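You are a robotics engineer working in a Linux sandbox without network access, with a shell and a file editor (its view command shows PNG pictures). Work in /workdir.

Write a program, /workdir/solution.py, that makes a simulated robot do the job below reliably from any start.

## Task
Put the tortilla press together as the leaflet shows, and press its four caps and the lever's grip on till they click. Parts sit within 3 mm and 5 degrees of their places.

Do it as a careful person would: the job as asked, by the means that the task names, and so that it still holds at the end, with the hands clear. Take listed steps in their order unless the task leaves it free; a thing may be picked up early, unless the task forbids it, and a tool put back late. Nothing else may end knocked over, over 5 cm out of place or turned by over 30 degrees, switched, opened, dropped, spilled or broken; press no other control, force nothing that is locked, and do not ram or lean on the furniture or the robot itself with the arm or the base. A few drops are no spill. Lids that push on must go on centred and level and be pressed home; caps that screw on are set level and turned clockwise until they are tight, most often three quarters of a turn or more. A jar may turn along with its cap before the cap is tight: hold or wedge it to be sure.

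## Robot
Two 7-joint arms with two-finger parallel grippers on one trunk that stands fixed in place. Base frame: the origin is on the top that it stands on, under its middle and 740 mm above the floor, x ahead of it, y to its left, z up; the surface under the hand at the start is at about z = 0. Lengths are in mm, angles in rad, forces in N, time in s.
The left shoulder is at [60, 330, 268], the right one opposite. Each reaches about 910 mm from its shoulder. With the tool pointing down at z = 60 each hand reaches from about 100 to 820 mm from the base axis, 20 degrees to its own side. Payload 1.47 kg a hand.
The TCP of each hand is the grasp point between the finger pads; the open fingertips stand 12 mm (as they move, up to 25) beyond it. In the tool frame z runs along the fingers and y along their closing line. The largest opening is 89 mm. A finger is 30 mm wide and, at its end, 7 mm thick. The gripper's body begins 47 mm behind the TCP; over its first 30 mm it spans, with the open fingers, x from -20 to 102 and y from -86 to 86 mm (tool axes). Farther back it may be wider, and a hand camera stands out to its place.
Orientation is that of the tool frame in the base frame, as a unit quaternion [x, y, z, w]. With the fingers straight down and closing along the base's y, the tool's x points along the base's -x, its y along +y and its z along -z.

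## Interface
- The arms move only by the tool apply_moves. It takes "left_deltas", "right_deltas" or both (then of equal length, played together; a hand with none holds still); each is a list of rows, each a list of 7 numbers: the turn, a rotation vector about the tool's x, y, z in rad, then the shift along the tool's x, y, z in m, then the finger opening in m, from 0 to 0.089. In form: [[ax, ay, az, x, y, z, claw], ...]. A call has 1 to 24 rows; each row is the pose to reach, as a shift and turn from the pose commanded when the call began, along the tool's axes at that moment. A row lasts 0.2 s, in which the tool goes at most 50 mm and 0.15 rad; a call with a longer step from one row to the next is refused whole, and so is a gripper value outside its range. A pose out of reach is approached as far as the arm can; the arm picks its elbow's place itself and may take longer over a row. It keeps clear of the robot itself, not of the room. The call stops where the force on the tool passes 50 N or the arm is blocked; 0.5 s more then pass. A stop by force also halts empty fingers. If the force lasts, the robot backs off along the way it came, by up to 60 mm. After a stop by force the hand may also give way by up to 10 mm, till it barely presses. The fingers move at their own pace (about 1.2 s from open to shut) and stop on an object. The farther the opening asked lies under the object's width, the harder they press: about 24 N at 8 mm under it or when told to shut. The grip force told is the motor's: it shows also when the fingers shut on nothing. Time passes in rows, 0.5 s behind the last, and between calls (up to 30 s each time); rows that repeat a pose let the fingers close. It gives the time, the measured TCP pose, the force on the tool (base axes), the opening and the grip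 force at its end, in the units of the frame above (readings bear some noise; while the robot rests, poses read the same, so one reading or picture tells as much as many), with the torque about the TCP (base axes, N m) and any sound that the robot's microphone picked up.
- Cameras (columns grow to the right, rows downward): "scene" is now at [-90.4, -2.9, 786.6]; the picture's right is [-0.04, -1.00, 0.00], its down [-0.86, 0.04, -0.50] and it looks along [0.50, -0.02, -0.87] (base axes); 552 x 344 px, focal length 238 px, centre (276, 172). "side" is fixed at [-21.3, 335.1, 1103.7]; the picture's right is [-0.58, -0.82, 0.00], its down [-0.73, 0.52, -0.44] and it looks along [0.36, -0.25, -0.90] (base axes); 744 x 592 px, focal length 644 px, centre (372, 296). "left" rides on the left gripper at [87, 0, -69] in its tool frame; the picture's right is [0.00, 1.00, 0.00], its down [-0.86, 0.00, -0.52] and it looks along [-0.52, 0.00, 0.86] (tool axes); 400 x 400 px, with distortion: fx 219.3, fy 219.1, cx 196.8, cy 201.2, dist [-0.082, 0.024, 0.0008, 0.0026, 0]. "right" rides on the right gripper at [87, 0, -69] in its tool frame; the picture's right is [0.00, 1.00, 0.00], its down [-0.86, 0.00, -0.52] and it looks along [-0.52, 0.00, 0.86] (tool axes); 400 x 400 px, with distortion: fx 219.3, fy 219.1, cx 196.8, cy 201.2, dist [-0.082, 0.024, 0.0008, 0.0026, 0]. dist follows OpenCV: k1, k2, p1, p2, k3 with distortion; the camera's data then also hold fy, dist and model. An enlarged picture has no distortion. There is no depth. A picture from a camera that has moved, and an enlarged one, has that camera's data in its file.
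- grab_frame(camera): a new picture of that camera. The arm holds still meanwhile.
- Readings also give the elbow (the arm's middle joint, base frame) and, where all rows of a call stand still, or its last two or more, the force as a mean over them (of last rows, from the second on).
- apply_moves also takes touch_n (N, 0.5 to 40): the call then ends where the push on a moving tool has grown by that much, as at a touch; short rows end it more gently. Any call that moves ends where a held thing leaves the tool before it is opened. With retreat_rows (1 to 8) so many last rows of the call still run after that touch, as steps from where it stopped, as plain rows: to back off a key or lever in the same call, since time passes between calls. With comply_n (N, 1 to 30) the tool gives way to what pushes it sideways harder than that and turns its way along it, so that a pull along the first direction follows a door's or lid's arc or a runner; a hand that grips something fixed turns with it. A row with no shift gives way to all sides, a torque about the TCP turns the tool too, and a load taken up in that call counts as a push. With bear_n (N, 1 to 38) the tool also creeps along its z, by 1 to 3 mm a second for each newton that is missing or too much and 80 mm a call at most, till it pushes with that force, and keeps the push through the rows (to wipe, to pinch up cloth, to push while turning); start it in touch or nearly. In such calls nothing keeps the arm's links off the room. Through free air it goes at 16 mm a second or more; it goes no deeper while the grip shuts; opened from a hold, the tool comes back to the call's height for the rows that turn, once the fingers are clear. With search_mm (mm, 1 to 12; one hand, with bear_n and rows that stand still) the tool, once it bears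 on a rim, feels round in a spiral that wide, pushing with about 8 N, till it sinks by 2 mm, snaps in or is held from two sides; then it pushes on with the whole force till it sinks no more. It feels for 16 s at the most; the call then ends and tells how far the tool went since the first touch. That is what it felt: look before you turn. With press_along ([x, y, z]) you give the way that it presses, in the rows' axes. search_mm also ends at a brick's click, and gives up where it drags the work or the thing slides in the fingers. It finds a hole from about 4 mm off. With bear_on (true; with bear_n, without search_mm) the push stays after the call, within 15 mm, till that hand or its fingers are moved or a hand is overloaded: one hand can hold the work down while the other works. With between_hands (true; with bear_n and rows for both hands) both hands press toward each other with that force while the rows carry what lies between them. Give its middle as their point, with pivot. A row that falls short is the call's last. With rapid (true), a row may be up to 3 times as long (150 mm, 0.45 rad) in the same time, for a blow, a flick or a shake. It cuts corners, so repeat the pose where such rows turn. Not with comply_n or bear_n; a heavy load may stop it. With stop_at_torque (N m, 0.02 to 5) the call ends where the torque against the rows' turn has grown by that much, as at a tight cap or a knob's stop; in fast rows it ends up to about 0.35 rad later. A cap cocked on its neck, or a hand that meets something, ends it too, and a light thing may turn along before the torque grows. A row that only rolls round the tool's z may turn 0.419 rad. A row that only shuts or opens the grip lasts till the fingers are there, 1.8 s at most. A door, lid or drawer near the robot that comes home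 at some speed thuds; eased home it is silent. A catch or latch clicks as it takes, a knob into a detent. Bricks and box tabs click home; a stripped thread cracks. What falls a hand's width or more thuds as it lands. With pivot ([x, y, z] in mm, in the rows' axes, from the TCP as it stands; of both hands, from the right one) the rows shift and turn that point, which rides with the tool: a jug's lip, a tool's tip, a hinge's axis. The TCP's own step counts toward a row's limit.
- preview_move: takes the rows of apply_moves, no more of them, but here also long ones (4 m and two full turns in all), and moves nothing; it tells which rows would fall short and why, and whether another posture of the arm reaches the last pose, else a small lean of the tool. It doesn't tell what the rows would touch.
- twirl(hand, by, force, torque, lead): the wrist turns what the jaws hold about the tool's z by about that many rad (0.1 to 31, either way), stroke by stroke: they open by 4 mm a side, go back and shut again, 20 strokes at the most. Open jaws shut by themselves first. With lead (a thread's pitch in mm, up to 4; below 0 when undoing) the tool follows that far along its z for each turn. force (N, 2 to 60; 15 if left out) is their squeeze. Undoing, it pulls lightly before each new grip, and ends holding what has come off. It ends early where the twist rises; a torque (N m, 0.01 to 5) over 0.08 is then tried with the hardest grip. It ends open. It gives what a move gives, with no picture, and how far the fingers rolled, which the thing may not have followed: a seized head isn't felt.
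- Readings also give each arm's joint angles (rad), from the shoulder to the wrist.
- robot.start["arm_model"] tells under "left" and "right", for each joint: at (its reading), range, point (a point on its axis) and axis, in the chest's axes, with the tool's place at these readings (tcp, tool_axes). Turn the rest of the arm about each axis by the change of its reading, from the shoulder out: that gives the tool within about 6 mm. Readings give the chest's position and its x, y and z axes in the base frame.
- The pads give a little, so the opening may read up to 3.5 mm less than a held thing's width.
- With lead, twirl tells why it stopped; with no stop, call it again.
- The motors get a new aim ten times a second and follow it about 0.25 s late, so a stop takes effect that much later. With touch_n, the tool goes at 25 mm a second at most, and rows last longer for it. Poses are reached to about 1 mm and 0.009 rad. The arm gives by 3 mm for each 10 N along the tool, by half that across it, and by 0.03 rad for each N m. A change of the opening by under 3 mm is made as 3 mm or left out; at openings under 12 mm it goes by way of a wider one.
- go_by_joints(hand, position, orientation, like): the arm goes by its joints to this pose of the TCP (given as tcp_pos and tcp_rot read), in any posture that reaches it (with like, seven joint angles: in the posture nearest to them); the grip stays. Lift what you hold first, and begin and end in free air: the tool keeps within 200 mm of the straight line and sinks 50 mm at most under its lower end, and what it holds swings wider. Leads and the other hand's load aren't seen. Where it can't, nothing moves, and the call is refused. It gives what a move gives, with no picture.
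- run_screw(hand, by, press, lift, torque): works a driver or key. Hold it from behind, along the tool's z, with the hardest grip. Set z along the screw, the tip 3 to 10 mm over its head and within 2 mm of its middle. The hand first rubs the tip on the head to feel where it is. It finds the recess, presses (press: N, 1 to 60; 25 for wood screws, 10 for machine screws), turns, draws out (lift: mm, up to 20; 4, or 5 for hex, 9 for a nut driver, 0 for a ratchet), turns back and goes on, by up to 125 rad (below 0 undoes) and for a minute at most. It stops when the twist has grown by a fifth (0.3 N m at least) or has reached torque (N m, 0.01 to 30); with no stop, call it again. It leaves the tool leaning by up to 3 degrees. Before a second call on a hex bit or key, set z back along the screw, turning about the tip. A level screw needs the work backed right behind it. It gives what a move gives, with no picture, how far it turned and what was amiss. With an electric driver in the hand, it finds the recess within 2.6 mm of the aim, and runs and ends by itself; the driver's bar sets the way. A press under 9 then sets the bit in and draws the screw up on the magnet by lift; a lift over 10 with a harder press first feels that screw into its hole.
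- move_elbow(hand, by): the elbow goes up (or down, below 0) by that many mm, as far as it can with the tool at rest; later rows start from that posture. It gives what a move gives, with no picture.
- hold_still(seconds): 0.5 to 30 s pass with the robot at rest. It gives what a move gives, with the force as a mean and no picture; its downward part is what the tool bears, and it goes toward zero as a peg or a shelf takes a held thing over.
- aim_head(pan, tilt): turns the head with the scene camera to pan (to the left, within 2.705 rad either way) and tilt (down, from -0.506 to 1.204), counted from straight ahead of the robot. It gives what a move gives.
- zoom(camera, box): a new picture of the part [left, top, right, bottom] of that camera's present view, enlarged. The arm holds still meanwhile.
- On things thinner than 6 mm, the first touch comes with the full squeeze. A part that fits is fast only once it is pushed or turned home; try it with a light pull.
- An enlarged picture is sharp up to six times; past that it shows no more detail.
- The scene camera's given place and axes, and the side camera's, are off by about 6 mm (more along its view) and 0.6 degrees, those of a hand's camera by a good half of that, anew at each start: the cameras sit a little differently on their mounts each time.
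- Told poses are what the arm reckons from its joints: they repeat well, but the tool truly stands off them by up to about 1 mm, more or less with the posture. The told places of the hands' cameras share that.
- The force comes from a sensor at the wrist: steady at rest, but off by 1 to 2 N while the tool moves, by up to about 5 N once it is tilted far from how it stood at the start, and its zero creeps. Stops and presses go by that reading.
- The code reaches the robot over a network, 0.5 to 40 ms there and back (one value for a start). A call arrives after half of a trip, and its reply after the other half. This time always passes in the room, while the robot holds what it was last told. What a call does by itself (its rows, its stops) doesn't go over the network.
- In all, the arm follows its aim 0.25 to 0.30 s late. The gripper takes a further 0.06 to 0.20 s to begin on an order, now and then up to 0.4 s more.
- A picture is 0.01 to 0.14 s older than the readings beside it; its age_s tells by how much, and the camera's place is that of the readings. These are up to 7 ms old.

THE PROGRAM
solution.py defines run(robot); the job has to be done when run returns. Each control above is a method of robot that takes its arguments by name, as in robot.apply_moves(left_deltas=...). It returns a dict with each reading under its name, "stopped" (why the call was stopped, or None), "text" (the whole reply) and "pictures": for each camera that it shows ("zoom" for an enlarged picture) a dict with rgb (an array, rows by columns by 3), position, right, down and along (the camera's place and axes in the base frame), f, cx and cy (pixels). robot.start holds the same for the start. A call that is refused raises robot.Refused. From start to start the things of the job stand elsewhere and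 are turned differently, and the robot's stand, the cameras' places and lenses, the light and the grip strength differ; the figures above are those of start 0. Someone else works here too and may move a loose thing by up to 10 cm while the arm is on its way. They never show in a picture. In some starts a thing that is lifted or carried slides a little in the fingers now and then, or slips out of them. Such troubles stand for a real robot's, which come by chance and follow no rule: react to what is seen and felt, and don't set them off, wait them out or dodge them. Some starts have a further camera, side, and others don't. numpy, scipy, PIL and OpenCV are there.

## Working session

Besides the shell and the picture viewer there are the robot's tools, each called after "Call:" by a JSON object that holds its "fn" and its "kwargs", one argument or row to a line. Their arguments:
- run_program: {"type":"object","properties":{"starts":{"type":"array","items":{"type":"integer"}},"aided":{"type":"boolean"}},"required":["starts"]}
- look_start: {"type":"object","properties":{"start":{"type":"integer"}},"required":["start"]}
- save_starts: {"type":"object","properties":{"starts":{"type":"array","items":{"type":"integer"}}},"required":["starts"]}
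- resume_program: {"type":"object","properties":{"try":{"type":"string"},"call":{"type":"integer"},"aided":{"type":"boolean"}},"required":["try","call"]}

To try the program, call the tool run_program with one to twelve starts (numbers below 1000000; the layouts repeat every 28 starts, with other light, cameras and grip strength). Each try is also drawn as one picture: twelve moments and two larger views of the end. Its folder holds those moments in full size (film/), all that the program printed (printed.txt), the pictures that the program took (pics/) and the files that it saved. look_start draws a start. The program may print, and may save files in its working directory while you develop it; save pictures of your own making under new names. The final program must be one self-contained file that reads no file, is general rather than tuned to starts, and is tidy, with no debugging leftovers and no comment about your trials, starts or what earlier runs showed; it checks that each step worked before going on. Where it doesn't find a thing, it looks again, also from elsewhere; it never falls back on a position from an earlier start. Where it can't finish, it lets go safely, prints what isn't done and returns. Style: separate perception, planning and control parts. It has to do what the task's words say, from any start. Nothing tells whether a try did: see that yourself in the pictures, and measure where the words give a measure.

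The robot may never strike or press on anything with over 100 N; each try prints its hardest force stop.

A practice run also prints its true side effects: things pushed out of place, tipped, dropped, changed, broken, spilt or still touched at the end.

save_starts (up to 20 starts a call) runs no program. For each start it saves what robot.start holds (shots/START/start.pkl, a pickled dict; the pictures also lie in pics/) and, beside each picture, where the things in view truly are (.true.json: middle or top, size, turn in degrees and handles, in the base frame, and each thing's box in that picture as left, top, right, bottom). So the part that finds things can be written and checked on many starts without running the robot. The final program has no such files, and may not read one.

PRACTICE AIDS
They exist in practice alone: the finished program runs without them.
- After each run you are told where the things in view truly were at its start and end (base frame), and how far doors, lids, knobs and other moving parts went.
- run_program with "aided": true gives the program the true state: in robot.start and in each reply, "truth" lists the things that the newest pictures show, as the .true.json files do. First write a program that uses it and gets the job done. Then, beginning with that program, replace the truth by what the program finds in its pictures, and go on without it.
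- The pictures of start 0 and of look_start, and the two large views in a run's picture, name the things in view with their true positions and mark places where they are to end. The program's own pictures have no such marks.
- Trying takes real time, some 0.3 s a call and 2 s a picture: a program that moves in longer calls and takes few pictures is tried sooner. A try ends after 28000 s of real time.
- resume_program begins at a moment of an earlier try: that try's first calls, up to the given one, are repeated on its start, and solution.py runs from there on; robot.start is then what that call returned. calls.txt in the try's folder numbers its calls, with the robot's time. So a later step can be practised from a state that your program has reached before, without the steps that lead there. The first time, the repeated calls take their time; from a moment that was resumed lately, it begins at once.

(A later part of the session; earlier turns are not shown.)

```bash
cd /workdir && ls runs/038_start203 runs/038_start205 && cat runs/038_start203/printed.txt; tail -15 runs/038_start203/calls.txt | cut -c1-300; ls runs/038_start203/pics | wc -l
```

```text
runs/038_start203:
calls.txt
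film
film.png
pics
printed.txt
solution.py

runs/038_start205:
calls.txt
film
film.png
pics
printed.txt
solution.py
253 356.4 s apply_moves
254 358.6 s apply_moves
255 359.8 s go_by_joints
256 360.8 s hold_still
257 360.8 s zoom
258 363.3 s go_by_joints
259 364.4 s hold_still
260 364.4 s zoom
261 369.5 s go_by_joints
262 371.9 s go_by_joints
263 372.9 s hold_still
264 372.9 s zoom
265 374.3 s go_by_joints
266 375.3 s hold_still
267 375.3 s zoom
128
```

View /workdir/runs/038_start203/film.png

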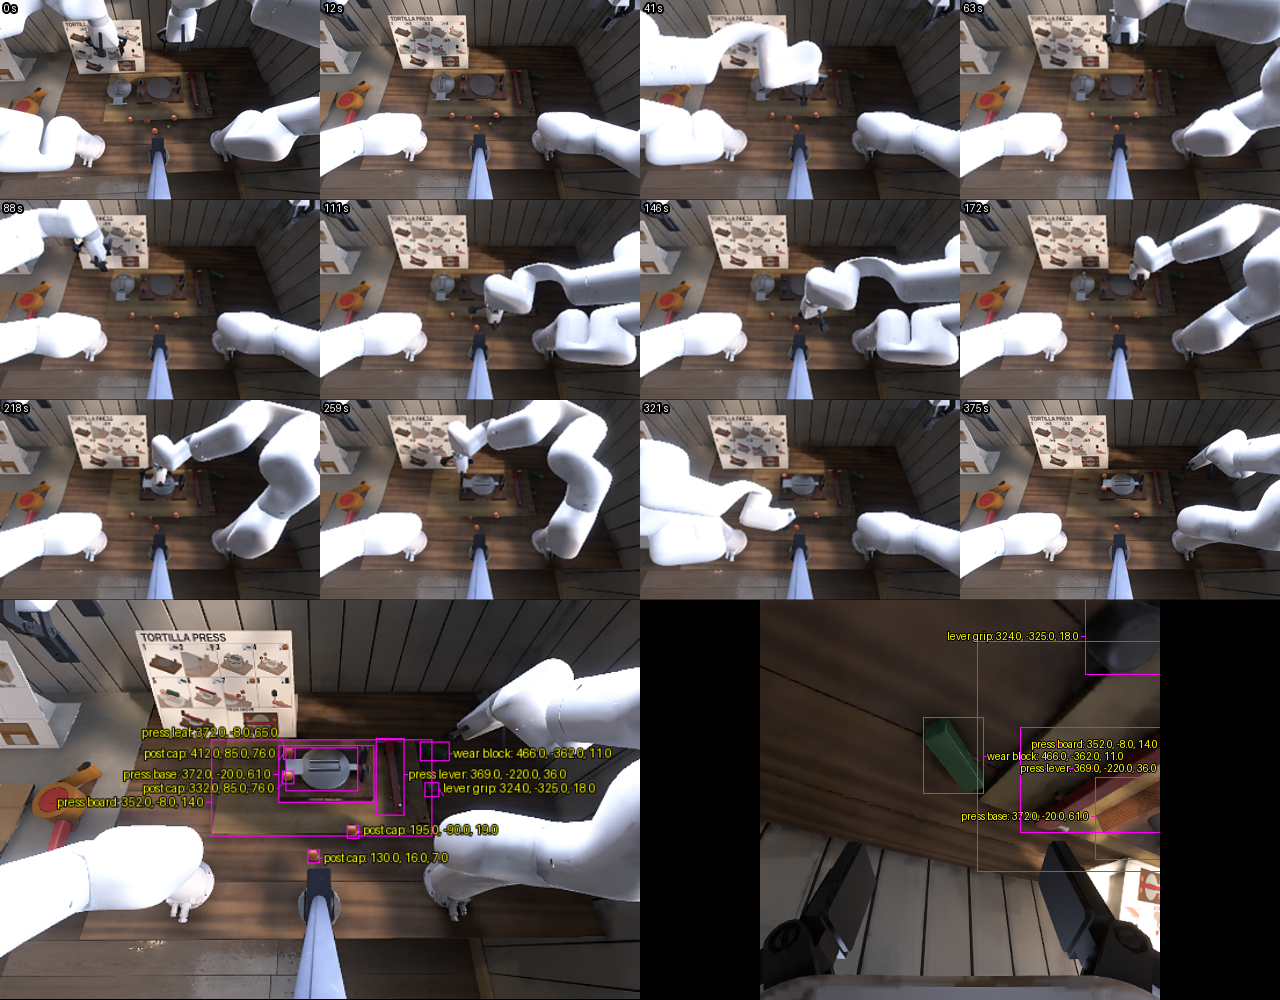

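```bash
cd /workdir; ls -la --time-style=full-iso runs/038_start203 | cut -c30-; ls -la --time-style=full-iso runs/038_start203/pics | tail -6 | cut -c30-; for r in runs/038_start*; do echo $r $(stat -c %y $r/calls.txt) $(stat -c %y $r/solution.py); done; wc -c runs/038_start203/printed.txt
```

```text
 4096 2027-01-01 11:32:50.245872094 +0000 .
 4096 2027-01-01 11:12:33.431921549 +0000 ..
 5850 1970-01-01 00:00:00.000000000 +0000 calls.txt
 4096 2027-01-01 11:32:50.217872093 +0000 film
25492 1970-01-01 00:00:00.000000000 +0000 film.png
 4096 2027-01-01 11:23:08.008722913 +0000 pics
    0 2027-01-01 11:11:12.323403236 +0000 printed.txt
12412 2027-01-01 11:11:12.000400544 +0000 solution.py
97 1970-01-01 00:00:00.000000000 +0000 295_zoom.json
87 1970-01-01 00:00:00.000000000 +0000 295_zoom.png
93 1970-01-01 00:00:00.000000000 +0000 299_zoom.json
02 1970-01-01 00:00:00.000000000 +0000 299_zoom.png
95 1970-01-01 00:00:00.000000000 +0000 302_zoom.json
06 1970-01-01 00:00:00.000000000 +0000 302_zoom.png
runs/038_start200 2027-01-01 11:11:12.066418872 +0000
runs/038_start201 1970-01-01 00:00:00.000000000 +0000 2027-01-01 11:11:12.475340694 +0000
runs/038_start202 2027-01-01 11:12:33.434660321 +0000
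runs/038_start203 1970-01-01 00:00:00.000000000 +0000 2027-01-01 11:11:12.000400544 +0000
runs/038_start204 1970-01-01 00:00:00.000000000 +0000 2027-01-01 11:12:31.668550228 +0000
runs/038_start205 1970-01-01 00:00:00.000000000 +0000 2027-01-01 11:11:48.432073962 +0000
runs/038_start206 1970-01-01 00:00:00.000000000 +0000 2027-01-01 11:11:49.756236030 +0000
runs/038_start207 1970-01-01 00:00:00.000000000 +0000 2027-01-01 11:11:48.424723527 +0000
runs/038_start208 1970-01-01 00:00:00.000000000 +0000 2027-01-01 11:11:11.580604674 +0000
runs/038_start209 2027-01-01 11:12:31.672570350 +0000
runs/038_start210 1970-01-01 00:00:00.000000000 +0000 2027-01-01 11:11:50.624182570 +0000
runs/038_start211 1970-01-01 00:00:00.000000000 +0000 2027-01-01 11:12:33.091238135 +0000
0 runs/038_start203/printed.txtstat: cannot statx 'runs/038_start200/calls.txt': No such file or directory
stat: cannot statx 'runs/038_start202/calls.txt': No such file or directory
stat: cannot statx 'runs/038_start209/calls.txt': No such file or directory
```

```bash
cd /workdir && cat src/5_scout.py
```

```text
# ======================================================================================
# Finding things with the robot's cameras
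# ======================================================================================

PATCH = Shape(Box((-110, 110), (-130, 130), (0, 1)))
PATCHES = [(180, -340), (180, 340), (150, -100), (150, 100), (500, -90), (500, 110), (440, -330), (420, 330),
           (330, -80), (330, 100)]
# The shares of its outline that show a part beyond doubt: from afar (only a telling colour does), and from close by.
PLAIN = {"cap": 0.65, "pin": 0.65, "block": 0.65}
BORNE_OUT = {"cap": 0.5, "pin": 0.5, "block": 0.42, "grip": 0.55, "leaf": 0.33, "lever": 0.33}
LEAST_SCORE = 35        # of a small part: a few mm of outline fit anywhere


def note(*words):
    pass


def about(points, margin):
    """The points, and others that lie the margin away from them."""
    return (points[::3, None] + margin * np.array([X, Y, -X, -Y])).reshape(-1, 3)


class Scout:
    """Keeps the bench's model up to date."""

    def __init__(self, link, bench, pilot):
        self.head, self.bench, self.pilot = Head(link), bench, pilot
        self.wanted, self.earlier = {}, []      # in a survey: how many parts to find, and those known before it
        self.doubted = []                       # places at which a close look did not find what seemed to be there
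        self.patches = {Thing("bench", level([x, y, 10]), PATCH): [] for x, y in PATCHES}   # each with its last view
        self.seekers = itertools.cycle([None, *pilot.arms.values()])    # who looks for the base: the head, or a hand

    def views_of(self, arm, thing, count, margin, elevations=(66, 48), taken=(), wanted=None):
        """Pictures of the thing from several sides."""
        self.pilot.park(self.pilot.other(arm))
        arm.grip(WIDE_OPEN)
        options = plan_viewpoints(self.pilot.clearance(arm, thing), thing, elevations)
        views, rays = [], [unit(thing.centre - view.eye) for view in taken]
        for _ in range(min(count + 4, len(options))):
            option = next_viewpoint(options, rays, arm.tool, wanted)
            options = [other for other in options if other is not option]
            with contextlib.suppress(Setback):
                self.pilot.travel(arm, option.tool)
                views.append(arm.look(about(thing.surface, margin)))
                rays.append(option.ray)
            if len(views) == count:
                return views
        raise Setback(f"the {arm.side} camera cannot get at the {thing.kind}")

    def look_from_hand(self, arm):
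        """Like the head's look at the whole bench, but from a parked hand."""
        self.pilot.park()
        return arm.look(np.vstack(TILES)), [arm.look(tile) for tile in TILES]

    def find_furniture(self, overview, views):
        board = find_board(overview, views)
        leaflet = find_leaflet(overview, board.thing)
        note("furniture", board, leaflet)
        self.bench.board = board.thing
        self.bench.fixed = [Thing("stands", board.thing.pose), leaflet.thing]

    def find_base(self, overview, views, guesses=()):
        found = best_of(large_parts("base", overview, views, self.bench.fixed, guesses))
        if not found.thing:
            raise Setback("the base is not to be seen")
        return found.thing

    def calibrate_hand(self, arm):
        """Finds how the arm's camera sits on its mount, and the base's pose, from pictures of the base."""
        base = self.bench.base
        views = self.views_of(arm, base, 4, 20, (72,))
        views += self.views_of(arm, base, 2, 20, (46,), views)
        start = match([base.at(turned(base.pose, Z * turn, base.centre)) for turn in rad(np.arange(-4, 5, 2))],
                      views, grid(27, 27, 0, step=3), 3.0)[0]
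        parts = [part.at(start.pose @ part.pose) for part in self.bench.fitted.values()]
        found = fit(start, views, leeway((10, 10, 1), (1, 1, 5)), parts, (10, 8, 6, 4, 3, 2, *FINE),
                    all_views=MOUNT_LEEWAY)
        offset, shares = found.offsets.mean(0), [agreement(found.thing, [view], parts)[0] for view in found.views]
        note("calibrate", found, offset, np.round(shares, 2).tolist())
        if min(shares) < 0.28:
            raise Setback("the base is not where it seemed to be")
        arm.mount = arm.mount @ pose(offset[:3], rot(offset[3:]))
        self.bench.move_base(found.thing)

    def calibrate(self):
        """Finds the base, with another camera at each try, and by it how the three cameras sit."""
        look, seeker = self.head.look(), next(self.seekers)
        self.find_furniture(*look)
        seen = self.find_base(*(self.look_from_hand(seeker) if seeker else look)).pose
        self.bench.base = Thing("base", level([*seen[:2, 3], BOARD_TOP], np.arctan2(seen[1, 0], seen[0, 0])))
        for arm in self.pilot.arms.values():
            self.calibrate_hand(arm)
        self.pilot.park()
        overview, views = self.head.look()
        change = self.bench.base.pose @ inverse(self.find_base(overview, views, [self.bench.base]).pose)
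        correction = twist_between(np.eye(4), inverse(overview.pose) @ change @ overview.pose, ORIGIN)
        note("head", correction)
        if norm(correction[:3]) > 40 or norm(correction[3:]) > rad(3):
            raise Setback("the base has moved")
        self.head.correction, self.head.calibrated = correction, True
        overview, views = overview.moved(correction), [view.moved(correction) for view in views]
        self.find_furniture(overview, views)
        return overview, views

    def follow_base(self, overview, views):
        """Checks that the base stands where it stood, and finds it again if not."""
        base, *parts = self.bench.press()
        others = parts + self.bench.loose
        found = track(base, seeing(views, base), LEVEL, others, grid(8, 8, 0, step=1), each_view=FIXED)
        note("follow base", found, found.thing.centre - base.centre)
        if found.share < 0.5:
            found = best_of([found, *large_parts("base", overview, views, self.bench.fixed)])
        if norm(found.thing.surface - base.surface, axis=1).max() > 2:
            self.bench.move_base(found.thing)
            self.calibrate_hand(self.nearest_arm(found.thing.centre))
            self.pilot.park()

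    def survey(self, wanted, hints):
        """Finds the wanted numbers of loose parts from the head. For missing ones the hands look where they were
        last, where the hints lie, and then all over the bench."""
        self.pilot.park()
        if self.head.calibrated:
            overview, views = self.head.look()
            self.follow_base(overview, views)
        else:
            overview, views = self.calibrate()
        self.wanted, self.earlier = wanted, self.bench.loose
        self.bench.loose = [thing for thing in self.earlier if self.bench.is_on_press(thing)]
        self.collect_large(overview, views)
        self.collect_small(views)
        for guess in self.earlier + hints:
            if self.lacks(guess.kind) and not self.known_at(guess, self.bench.loose, 22):
                self.confirm(guess)
        for arm in self.pilot.arms.values():
            if any(map(self.lacks, LARGE)):
                self.collect_large(*self.look_from_hand(arm))
        for anywhere, patch in itertools.product((False, True), self.patches):
            if any(map(self.lacks, SMALL)):
                self.collect_small(self.patch_views(patch), anywhere)
        if any(map(self.lacks, wanted)):
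            self.doubted.clear()

    def nearest_arm(self, place):
        """Of the empty-handed arms, the one on the place's side."""
        free = [arm for arm in self.pilot.arms.values() if not arm.held]
        return min(free, key=lambda arm: norm(parked(arm).tool[:3, 3] - place))

    def patch_views(self, patch):
        """A picture of a stretch of the bench, from another side than the last one; none if it is out of reach."""
        with contextlib.suppress(Setback):
            arm = self.nearest_arm(patch.centre)
            self.patches[patch] = self.views_of(arm, patch, 1, 50, (75, 55), self.patches[patch])
            return self.patches[patch]
        return []

    def is_doubted(self, place):
        return not self.bench.is_within(place) or any(norm(place - old) < 25 for old in self.doubted)

    def lacks(self, kind):
        return self.wanted[kind] > sum(thing.kind == kind for thing in self.bench.loose)

    @staticmethod
    def known_at(guess, things, within):
        """The thing of the guess's kind that lies about at its place, if there is one."""
        alike = (old for old in things if old.kind == guess.kind)
        return next((old for old in alike if norm(old.centre - guess.centre) < within), None)

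    def collect(self, kind, finds):
        """Takes the finds onto the bench while parts of their kind are lacking; doubtful ones after a close look."""
        while self.lacks(kind) and (found := next(finds, None)):
            if old := self.known_at(found.thing, self.earlier, 4):
                self.bench.loose.append(old)
            elif found.share > PLAIN.get(kind, 1):
                self.bench.loose.append(found.thing)
            else:
                self.confirm(found.thing)

    def collect_large(self, overview, views):
        for kind in LARGE:
            self.collect(kind, large_parts(kind, overview, views, self.bench.fixed + self.bench.press()))

    def collect_small(self, views, anywhere=False):
        def known():
            return self.bench.things() + [MAST_FOOT]

        for kind in SMALL:
            self.collect(kind, small_parts(kind, views, known, self.is_doubted, anywhere))

    def confirm(self, guess):
        """Takes the guess onto the bench if a close look bears it out."""
        self.bench.loose.append(guess)
        with contextlib.suppress(Setback):
            self.examine(self.nearest_arm(guess.centre), guess)

    def views_from_both_ways(self, arm, thing, way):
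        """Two pictures that look down along and against a level direction."""
        views = []
        for sense in (1, -1):
            views += self.views_of(arm, thing, 1, 32, taken=views, wanted=unit(sense * way * [1, 1, 0] - Z))
        return views

    def inspect(self, arm, guess):
        """The best fit of a loose part in pictures from close by. The lever's height shows only from its sides,
        and which end of a lying part is open only from its ends."""
        others = self.bench.things(guess)
        if guess.kind == "lever":
            views = self.views_from_both_ways(arm, guess, 0.5 * guess.pose[:3, 1])
        else:
            views = self.views_of(arm, guess, 2, 32)
        found = recognise(guess, views, others, (24, 24, 24) if guess.kind in LARGE else (28, 28, 15))
        note("examine", found)
        if guess.kind in SLANTS and (found.share < 0.48 or (guess.kind == "lever" and found.thing.axis[2] < 0.999)):
            aslant = recognise_aslant(guess, views, others)
            note("examine aslant", aslant)
            found = aslant if aslant.share > max(0.42, found.share - 0.05) else found
        if guess.kind in ("cap", "grip") and abs(found.thing.axis[2]) < 0.6 and found.share > 0.3:
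            views += self.views_from_both_ways(arm, guess, found.thing.axis)
            found = recognise(found.thing, views, others, (4, 4, 4))
            note("examine ends", found)
        return found

    def examine(self, arm, guess):
        """Puts a close look's finding in the place of the guess, and gives it; or else drops the guess."""
        found = NOTHING
        for looker in (arm, self.pilot.other(arm)):
            with contextlib.suppress(Setback):
                found = found if found.thing or looker.held else self.inspect(looker, guess)
        self.bench.loose.remove(guess)
        if (found.share < BORNE_OUT[guess.kind] or (guess.kind in SMALL and found.score < LEAST_SCORE)
                or self.bench.is_sunk(found.thing)
                or self.known_at(found.thing, self.bench.loose + self.bench.press(), 10)):
            self.doubted.append(guess.centre)
            raise Setback(f"the {guess.kind} is not to be seen where it seemed to be")
        self.bench.loose.append(found.thing)
        return found
```

```bash
cd /workdir && cat src/6_job.py
```

```text
# ======================================================================================
# The job
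# ======================================================================================

# anchor: the step whose part carries the seat (else the base does); seat: the part's place on the anchor.
# Heights over the seat: entry, where the part begins to go in; drop, where it is planned to be let go;
# floor, which the fingers stay over. lean: how far the hand may lean there, in degrees.
# push: the most force to press the part home with; clicks: whether it clicks when it is home.
Step = collections.namedtuple("Step", "name kind anchor seat entry drop floor lean push clicks")
# spot: a frame on the face to be pressed, z up; slack: how much higher the face may lie.
Push = collections.namedtuple("Push", "spot slack force")
CAP_DEPTH = 8.7


def cap_steps(posts, name):
    return [Step(f"cap {number} on the {name} posts", "cap", None, top - CAP_DEPTH * Z, CAP_DEPTH, 0, 0, 35, 43, True)
            for number, top in enumerate(posts, 1)]


STEPS = [
    Step("thickness pin", "pin", None, PIN_HOLE - 13 * Z, 13, 7.2, 25, 20, 12, False),
    Step("leaf", "leaf", None, 44 * Z, 22, 0, 6, 20, 0, False),
    *cap_steps(SHORT_POSTS, "short"),
    Step("wear block", "block", "leaf", 17 * Z, 12, 0, 1, 20, 0, False),
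    Step("lever", "lever", None, np.array([110.0, 0, 73]), 22, 0, 0, 20, 0, False),
    *cap_steps(TALL_POSTS, "tall"),
    Step("grip", "grip", "lever", LEVER_PEG, 18, 0, 6, 35, 43, True),
]
# A push on the grip would prise the lever's axle up against its caps, so the other hand holds the lever down.
BRACE, BRACE_PUSH = np.array([-25.0, 0, 13]), 31
PRISED = STEPS[5:]
ROUNDS = 20         # of looking and acting, for one step
PRESSES = 3         # for one part that does not click
HOVER = 14.0        # the gap under a held part when it is lined up
NUDGES = [(0, 0), (0, 0), (1.4, 0), (-1.4, 0), (0, 1.2), (0, -1.2)]     # along the tool's x and y, try by try


class Hands:
    """Picks parts up, puts them in or down, and presses them home."""

    def __init__(self, bench, pilot):
        self.bench, self.pilot = bench, pilot
        self.barred = []        # tool poses at which an arm has failed

    def go_near(self, arm, work, shift, past=False):
        """Takes the hand to the shift from a pose to work at: past the other arm, or once that is parked."""
        try:
            self.pilot.travel(arm, shifted(work, shift), past)
            if not arm.reaches(work):
                raise Setback(f"the {arm.side} arm cannot reach the place")
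        except Setback:
            if not arm.held or arm.holds():
                self.barred.append((arm.side, work))
            raise

    def pick(self, transfer, part):
        arm, out = self.pilot.arms[transfer.side], outward(transfer.pick)
        arm.grip(transfer.opening)
        self.go_near(arm, transfer.pick, 55 * out)
        found = track(transfer.part, [arm.look(about(part.surface, 12))], leeway((2, 2, 0.2), 0.3),
                      self.bench.things(part), grid(8, 8, 0, step=0.8))
        note("before pick", found, found.thing.centre - part.centre)
        if found.share < 0.3 or norm(found.thing.centre - part.centre) > 3.5:
            raise Setback(f"the {part.kind} has moved")
        target = found.thing.pose @ inverse(transfer.part.pose) @ transfer.pick
        arm.settle(shifted(target, 30 * out))
        if arm.feel_along((target[:3, 3] - arm.tool[:3, 3]) @ out * out, 4, 6):
            arm.move(shifted(arm.aim, out))
        if arm.is_at(target, 3, 0.05):
            faces = held_faces(part.at(inverse(target) @ found.thing.pose))
            arm.grip(faces.width - 10)
            held = inverse(arm.tool) @ found.thing.pose
            arm.held = part.at(shifted(held, -Y * carry(held, faces.middle)[1]))
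            self.bench.loose.remove(part)
        note("picked", arm.opening, twist_between(target, arm.tool, ORIGIN))
        if not arm.holds():
            self.barred.append((arm.side, transfer.pick))
            raise Setback(f"the fingers did not get hold of the {part.kind}")
        out = self.pilot.clearance(arm).way_out(arm.aim, arm.opening, arm.held)
        if self.bench.is_on_press(part) and arm.feel_along(8 * out, 2, 12):
            self.barred.append((arm.side, transfer.pick))
            self.let_go(arm)
            raise Setback(f"the {part.kind} is stuck")
        arm.glide(shifted(arm.aim, 40 * out), 10)
        return arm

    def look_at_hold(self, arm, seat):
        """Finds how the held part sits in the hand now; if it does, it gives the picture, which shows the seat too."""
        if not arm.holds():
            raise Setback(f"the {arm.held.kind} has slipped out")
        part = arm.held.at(arm.tool @ arm.held.pose)
        view = arm.look(about(np.r_[part.surface, part.at(seat).surface], 35))
        found = find_in_hand(arm.held, arm.tool, view, self.bench.things())
        held = arm.held.at(inverse(arm.tool) @ found.thing.pose)
        note("hold", found, twist_between(arm.held.pose, held.pose, held.shape.centre))
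        if found.share < 0.3:
            return None
        arm.held = held
        return view

    def lower(self, arm, target, up, start, forces):
        """Lines the hand up at the start height over the target, and goes down till it touches with one of the forces
        after the other; gives the height left, or None if there was no touch."""
        arm.settle(shifted(target, start * up))
        for force in forces:
            touched = arm.feel_along(((target[:3, 3] - arm.tool[:3, 3]) @ up - 6) * up, 2, force)
            height = (arm.tool[:3, 3] - target[:3, 3]) @ up
            note("lowered", touched, height, arm.reading("force"))
            if not arm.holds():
                raise Setback(f"the {arm.held.kind} has slipped out")
            if not touched or height < 3:
                break
        return height if touched else None

    def let_go(self, arm, frame=None):
        """Opens the fingers and backs away; the part is taken to stay at the frame, or where it is."""
        part = arm.held.at(arm.tool @ arm.held.pose if frame is None else frame)
        arm.grip(held_faces(arm.held).width + RELEASE)
        arm.held = None
        self.bench.loose.append(part)
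        arm.glide(shifted(arm.aim, 40 * outward(arm.aim)), 10)
        return part

    def insert(self, arm, step, anchor, place):
        """Puts the held part on its seat, and gives it; or gives None and keeps it, if it will not go in."""
        self.go_near(arm, place, (step.entry - step.drop + HOVER) * Z)
        for nudge in NUDGES:
            view = self.look_at_hold(arm, anchor.pose @ pose(step.seat))
            if view is None:
                return None
            others = self.bench.things() + [arm.held.at(arm.tool @ arm.held.pose)]
            found = track(anchor, [view], leeway((3, 3, 0.1), (0.05, 0.05, 0.3)), others, grid(5, 5, 0, step=0.8),
                          each_view=FIXED)
            note("anchor", found, found.thing.centre - anchor.centre)
            if found.share < 0.25:
                raise Setback("the press is not where it was")
            seat = found.thing.pose @ pose(step.seat)
            target, up = lined_up(arm.aim, arm.held, seat), seat[:3, 2]
            target = shifted(target, np.cross(up, np.cross(target[:3, :2] @ nudge, up)))
            rest = max(0.0, seat[2, 3] + step.floor - fingers(target, arm.opening).surface[:, 2].min())
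            if rest > step.entry - 4 or not arm.is_at(target, 100, 0.3):
                return None
            height = self.lower(arm, target, up, step.entry + 4, (5, 11))
            if height is not None and height < rest + min(5.0, (step.entry - rest) / 2):
                if rest > 0:        # the fingertips rest on the press, and need room to open
                    arm.move(shifted(arm.aim, 1.5 * up))
                return self.let_go(arm, target @ arm.held.pose)
            arm.glide(shifted(arm.aim, (step.entry + HOVER - (height or -6)) * up), 5)
        return None

    def set_down(self, arm, place):
        """Leaves the held part on the bench, with the hand about at the place."""
        frame = place @ arm.held.pose
        self.go_near(arm, place, 30 * Z)
        self.look_at_hold(arm, frame)
        target = lined_up(arm.aim, arm.held, frame)
        if not arm.is_at(target, 100, 0.3):
            target = shifted(arm.aim, (frame[2, 3] - (arm.aim @ arm.held.pose)[2, 3]) * Z)
        self.lower(arm, target, Z, min(20.0, arm.aim[2, 3] - target[2, 3]), (5,))
        return self.let_go(arm)

    def put_away(self, arm):
        """Leaves the held part on any free spot."""
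        part = arm.held.at(arm.tool @ arm.held.pose)
        clearance = self.pilot.clearance(arm)
        for goals in resting_goals(self.bench, [clearance], part):
            place = plan_placing(clearance, arm.held, [frame for goal in goals for frame in goal.poses], self.barred)
            if place is not None:
                return self.set_down(arm, place)
        raise Setback(f"there is no place to put the {part.kind} down")

    def press(self, pushes):
        """Presses with the tips of the shut fingers. Where there are two pushes, the first lasts through the second."""
        arms, spots, up = list(self.pilot.arms.values()), [push.spot for push in pushes], pushes[-1].spot[:3, 2]
        plan = next(filter(None, (plan_presses(self.bench, arms, spots, self.barred, lean)
                                  for lean in rad([0, 18, 30]))), None)
        if plan is None:
            raise Setback("the hands cannot get at the place to press")
        for number, (arm, target) in enumerate(plan):
            arm.grip(0)
            if len(plan) > 1 or not arm.is_at(shifted(target, 40 * up), 30, 0.15):
                self.go_near(arm, target, 40 * up, past=number > 0)
        for (arm, target), push in zip(plan, pushes):
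            arm.settle(shifted(target, push.slack * up))
            zero = arm.reading("force")
            touched = arm.feel_along(-(push.slack + 5) * up, 2, 3)
            note("touch", touched, (arm.tool[:3, 3] - target[:3, 3]) @ up)
            if not touched:
                break
            arm.bear(-up, push.force, zero)
        for arm, target in plan[::-1]:
            arm.glide(shifted(target, 35 * up), 8)
        for arm, _ in plan[1:]:
            self.pilot.park(arm)

    def back_off(self):
        """After a setback: opens fingers that have lost their part, and lifts hands that are low."""
        for arm in self.pilot.arms.values():
            if arm.held and not arm.holds():
                self.bench.loose.append(self.bench.fallen(arm.held.at(arm.tool @ arm.held.pose)))
                arm.held = None
                arm.grip(arm.opening + RELEASE)
            lifted = shifted(arm.aim, 45 * (Z if arm.held else outward(arm.aim)))
            if arm.tool[2, 3] < 180 and (self.pilot.clearance(arm).in_reach(lifted)
                                         or not self.pilot.route(arm, parked(arm).tool)):
                arm.move(lifted, 10)


class Job:
    """Puts the press together, one step after the other."""

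    def __init__(self, robot):
        self.link, self.bench = Link(robot), Bench()
        self.pilot = Pilot(self.link, self.bench)
        self.scout, self.hands = Scout(self.link, self.bench, self.pilot), Hands(self.bench, self.pilot)
        self.surveyed, self.faults, self.trouble = False, {}, "it does not sit as it should"
        self.arm = self.pilot.arms["right"]                         # the arm that worked last
        self.clicked, self.presses = set(), collections.Counter()   # by step, since its part was picked up
        self.retried = False                                        # whether the held part has had a second try

    def holder(self):
        return next((arm for arm in self.pilot.arms.values() if arm.held), None)

    def open_steps(self):
        return [step for step in STEPS if step.name not in self.bench.fitted]

    def wanted(self):
        """How many parts of each kind should lie loose."""
        kinds = collections.Counter(step.kind for step in self.open_steps())
        return kinds - collections.Counter(arm.held.kind for arm in self.pilot.arms.values() if arm.held)

    def anchor(self, step):
        return self.bench.on_base(self.bench.fitted[step.anchor]) if step.anchor else self.bench.base

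    def seat(self, step):
        return self.anchor(step).pose @ pose(step.seat)

    def goal(self, step):
        seat = self.seat(step)
        turns = circle(12 if step.kind in ROUND else 2 if step.kind == "block" else 1)
        frames = [shifted(seat, step.drop * Z) @ level(ORIGIN, turn) for turn in turns]
        return Goal(frames, seat[2, 3] + step.floor, rad(step.lean))

    def clearances(self, part):
        return [self.pilot.clearance(arm, part) for arm in (self.arm, self.pilot.other(self.arm))]

    def neighbours(self, part, within):
        """The small parts near this one, the nearest first."""
        gaps = {thing: gap_between(thing, part) for thing in self.bench.loose
                if thing is not part and thing.kind not in LARGE}
        return sorted((thing for thing in gaps if gaps[thing] < within), key=gaps.get)

    def plan_straight(self, step, part):
        return plan_transfer(self.clearances(part), part, [self.goal(step)], self.hands.barred)

    def plan_next(self, step, part):
        """The part to take next, how, and whether it then goes to its seat. A part that cannot go straight there
        is first stood on a free spot; one that cannot be taken at all is first rid of a neighbour."""
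        transfer = self.plan_straight(step, part)
        if transfer:
            return part, transfer, True
        for fine, taken in itertools.product((False, True), [part, *self.neighbours(part, NEIGHBOURLY)]):
            transfer = plan_move(self.bench, self.clearances(taken), taken, self.hands.barred, fine,
                                 None if taken is part else part)
            if transfer:
                return taken, transfer, False
        return None, None, False

    def fetch(self, step, part):
        for neighbour in self.neighbours(part, 30 if self.plan_straight(step, part) else NEIGHBOURLY):
            self.scout.examine(self.arm, neighbour)
        taken, transfer, straight = self.plan_next(step, part)
        note("plan", taken, transfer, straight)
        if not transfer:
            self.hands.barred.clear()
            raise Setback(f"there is no way to take the {part.kind}")
        self.clicked.discard(step.name)
        self.presses[step.name], self.retried = 0, False
        self.arm = self.hands.pick(transfer, taken)
        if straight:
            self.deliver(self.arm, step, transfer.place)
        else:
            self.hands.set_down(self.arm, transfer.place)

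    def deliver(self, arm, step, place=None):
        """Puts the held part on its seat, or else down again."""
        if place is None and arm.held.kind == step.kind:
            place = plan_placing(self.pilot.clearance(arm), arm.held, self.goal(step).poses, self.hands.barred)
        clicks = self.link.clicks
        part = None if place is None else self.hands.insert(arm, step, self.anchor(step), place)
        if part is None:
            self.hands.put_away(arm)
            self.surveyed = False
        elif self.link.clicks > clicks:
            self.clicked.add(step.name)
        elif step.clicks:
            self.press(step, part)

    def press(self, step, part):
        pushes = [Push(part.pose @ pose(Z * part.shape.high[2]), step.entry + 2, step.push)]
        if step.anchor == "lever":
            pushes.insert(0, Push(self.anchor(step).pose @ pose(BRACE), 8, BRACE_PUSH))
        clicks = self.link.clicks
        try:
            self.hands.press(pushes)
            self.presses[step.name] += 1
        finally:
            if self.link.clicks > clicks:
                self.clicked.add(step.name)

    def check(self, step, found):
        """Notes the part as fitted if it sits as it should; tells whether it lies over its seat at least."""
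        part, anchor = found.thing, self.anchor(step)
        if misfit(part, self.seat(step))[0] > 8:
            return False
        seen = fit(anchor, found.views, leeway((3, 3, 0.5), (0.1, 0.1, 0.5)), self.bench.things(), each_view=FIXED)
        seat = (seen.thing if seen.share > 0.3 else anchor).pose @ pose(step.seat)
        aside, over, turn = misfit(part, seat)
        shift, presses = carry(inverse(seat), part.centre) - part.shape.centre, self.presses[step.name]
        home = not step.clicks or step.name in self.clicked or (presses >= 2 and over < 0.5)
        note("check", seen, aside, over, np.degrees(turn), home, shift)
        sits = aside < 3 and -5 < over < (2 if step.push else 2.5) and turn < rad(8 if step.kind == "block" else 4.5)
        if step.name in self.clicked or (sits and (home or presses >= PRESSES)):
            if not home:
                self.faults[step.name] = "it did not click"
            self.bench.loose.remove(part)
            frame = inverse(self.bench.base.pose) @ self.seat(step) @ pose(shift * [1, 1, 0])
            self.bench.fitted[step.name] = part.at(frame)
        return aside < 4 and -5 < over < step.entry - 2 and turn < rad(15)

    def advance(self, step):
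        """Looks at how things stand, and does the next thing that the step needs."""
        if not self.surveyed:
            self.hands.back_off()
            hints = [Thing(step.kind, self.seat(step))] if self.scout.head.calibrated else []
            self.scout.survey(self.wanted(), hints)
            self.surveyed = True
        if self.holder():
            self.arm, self.retried = self.holder(), not self.retried
            return self.deliver(self.arm, step) if self.retried else self.hands.put_away(self.arm)
        guesses = [thing for thing in self.bench.loose if thing.kind == step.kind]
        if not guesses:
            raise Setback(f"the {step.kind} is not to be seen")
        guess = min(guesses, key=lambda thing: norm(thing.centre - self.seat(step)[:3, 3]))
        if misfit(guess, self.seat(step))[0] > 8:
            transfer = self.plan_straight(step, guess)
            self.arm = self.pilot.arms[transfer.side if transfer else SIDES[bool(guess.centre[1] < 0)]]
        found = self.scout.examine(self.arm, guess)
        over_seat = self.check(step, found)
        if step.name in self.bench.fitted:
            return None
        if over_seat and step.push and self.presses[step.name] < PRESSES:
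            return self.press(step, found.thing)
        return self.fetch(step, found.thing)

    def reopen(self, step):
        """Takes a step as not done, so that its part is looked at again."""
        if step.name in self.bench.fitted:
            self.bench.loose.append(self.bench.on_base(self.bench.fitted.pop(step.name)))
        self.clicked.discard(step.name)
        self.presses[step.name] = 0

    def withdraw(self):
        """Leaves the hands empty and clear of the work."""
        for _ in range(3):
            with contextlib.suppress(Setback):
                self.hands.back_off()
                if self.holder():
                    self.hands.put_away(self.holder())
                self.pilot.park()
                return

    def work(self):
        rounds = collections.Counter()
        while self.open_steps() and rounds[self.open_steps()[0].name] < ROUNDS:
            step, pops = self.open_steps()[0], self.link.pops
            rounds[step.name] += 1
            note("STEP", step.name)
            try:
                self.advance(step)
            except Exception as setback:
                note("SETBACK", setback)
                self.surveyed, self.trouble = False, setback
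            if self.link.pops > pops:
                for loosened in PRISED:
                    self.reopen(loosened)

    def do(self):
        self.work()
        self.withdraw()
        for step in self.open_steps():
            self.faults[step.name] = self.trouble if step is self.open_steps()[0] else "not begun"
        faults = [f"Not done: {name} ({why})" for name, why in self.faults.items()]
        print("\n".join(faults) or "The press is put together.")


def run(robot):
    Job(robot).do()
```

```bash
cd /workdir && free -m; cat /sys/fs/cgroup/memory.max /sys/fs/cgroup/memory.peak /sys/fs/cgroup/memory.events 2>&1; dmesg 2>&1 | tail -20; df -h . | tail -1; for r in runs/038_start*; do echo $r $(stat -c %y $r | cut -c12-19) $(stat -c %y $r/pics 2>/dev/null| cut -c12-19) $(stat -c %y $r/printed.txt | cut -c12-19); done; ps aux --sort=-rss | head -5
```

```text
               total        used        free      shared  buff/cache   available
Mem:            3984         321        3714          13         144        3662
Swap:              0           0           0
cat: /sys/fs/cgroup/memory.max: No such file or directory
cat: /sys/fs/cgroup/memory.peak: No such file or directory
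cat: /sys/fs/cgroup/memory.events: No such file or directory
bash: line 513: dmesg: command not found
/dev/vda        252G  9.6G   72G  12% /
runs/038_start200 11:11:12 11:37:58 11:11:12
runs/038_start201 11:52:47 11:52:23 11:52:27
runs/038_start202 11:12:33 11:37:50 11:12:33
runs/038_start203 11:32:50 11:23:08 11:11:12
runs/038_start204 11:53:54 11:53:26 11:53:33
runs/038_start205 12:30:59 12:29:37 12:29:42
runs/038_start206 11:51:39 11:51:12 11:51:19
runs/038_start207 11:54:09 11:53:41 11:53:49
runs/038_start208 11:54:35 11:54:07 11:54:13
runs/038_start209 11:12:32 11:38:00 11:12:31
runs/038_start210 14:36:41 14:25:48 14:35:35
runs/038_start211 11:51:27 11:50:58 11:51:07
USER       PID %CPU %MEM    VSZ   RSS TTY      STAT START   TIME COMMAND
root         1  0.4  0.3  67580 14788 ?        S<Ll  2026   6:12 /process_api --firecracker-init --addr 0.0.0.0:2024 --max-ws-buffer-size 32768 --block-local-connections --log-vsock-port 5002 --control-vsock-port 5001 --listen-vsock-port 2024 --tcp-readiness-only --auth-required
agent    15657  0.0  0.1   7112  4232 ?        R    14:55   0:00 ps aux --sort=-rss
agent      449  0.0  0.0   6480  3992 ?        Ss    2026   0:00 bash /dev/fd/3
```

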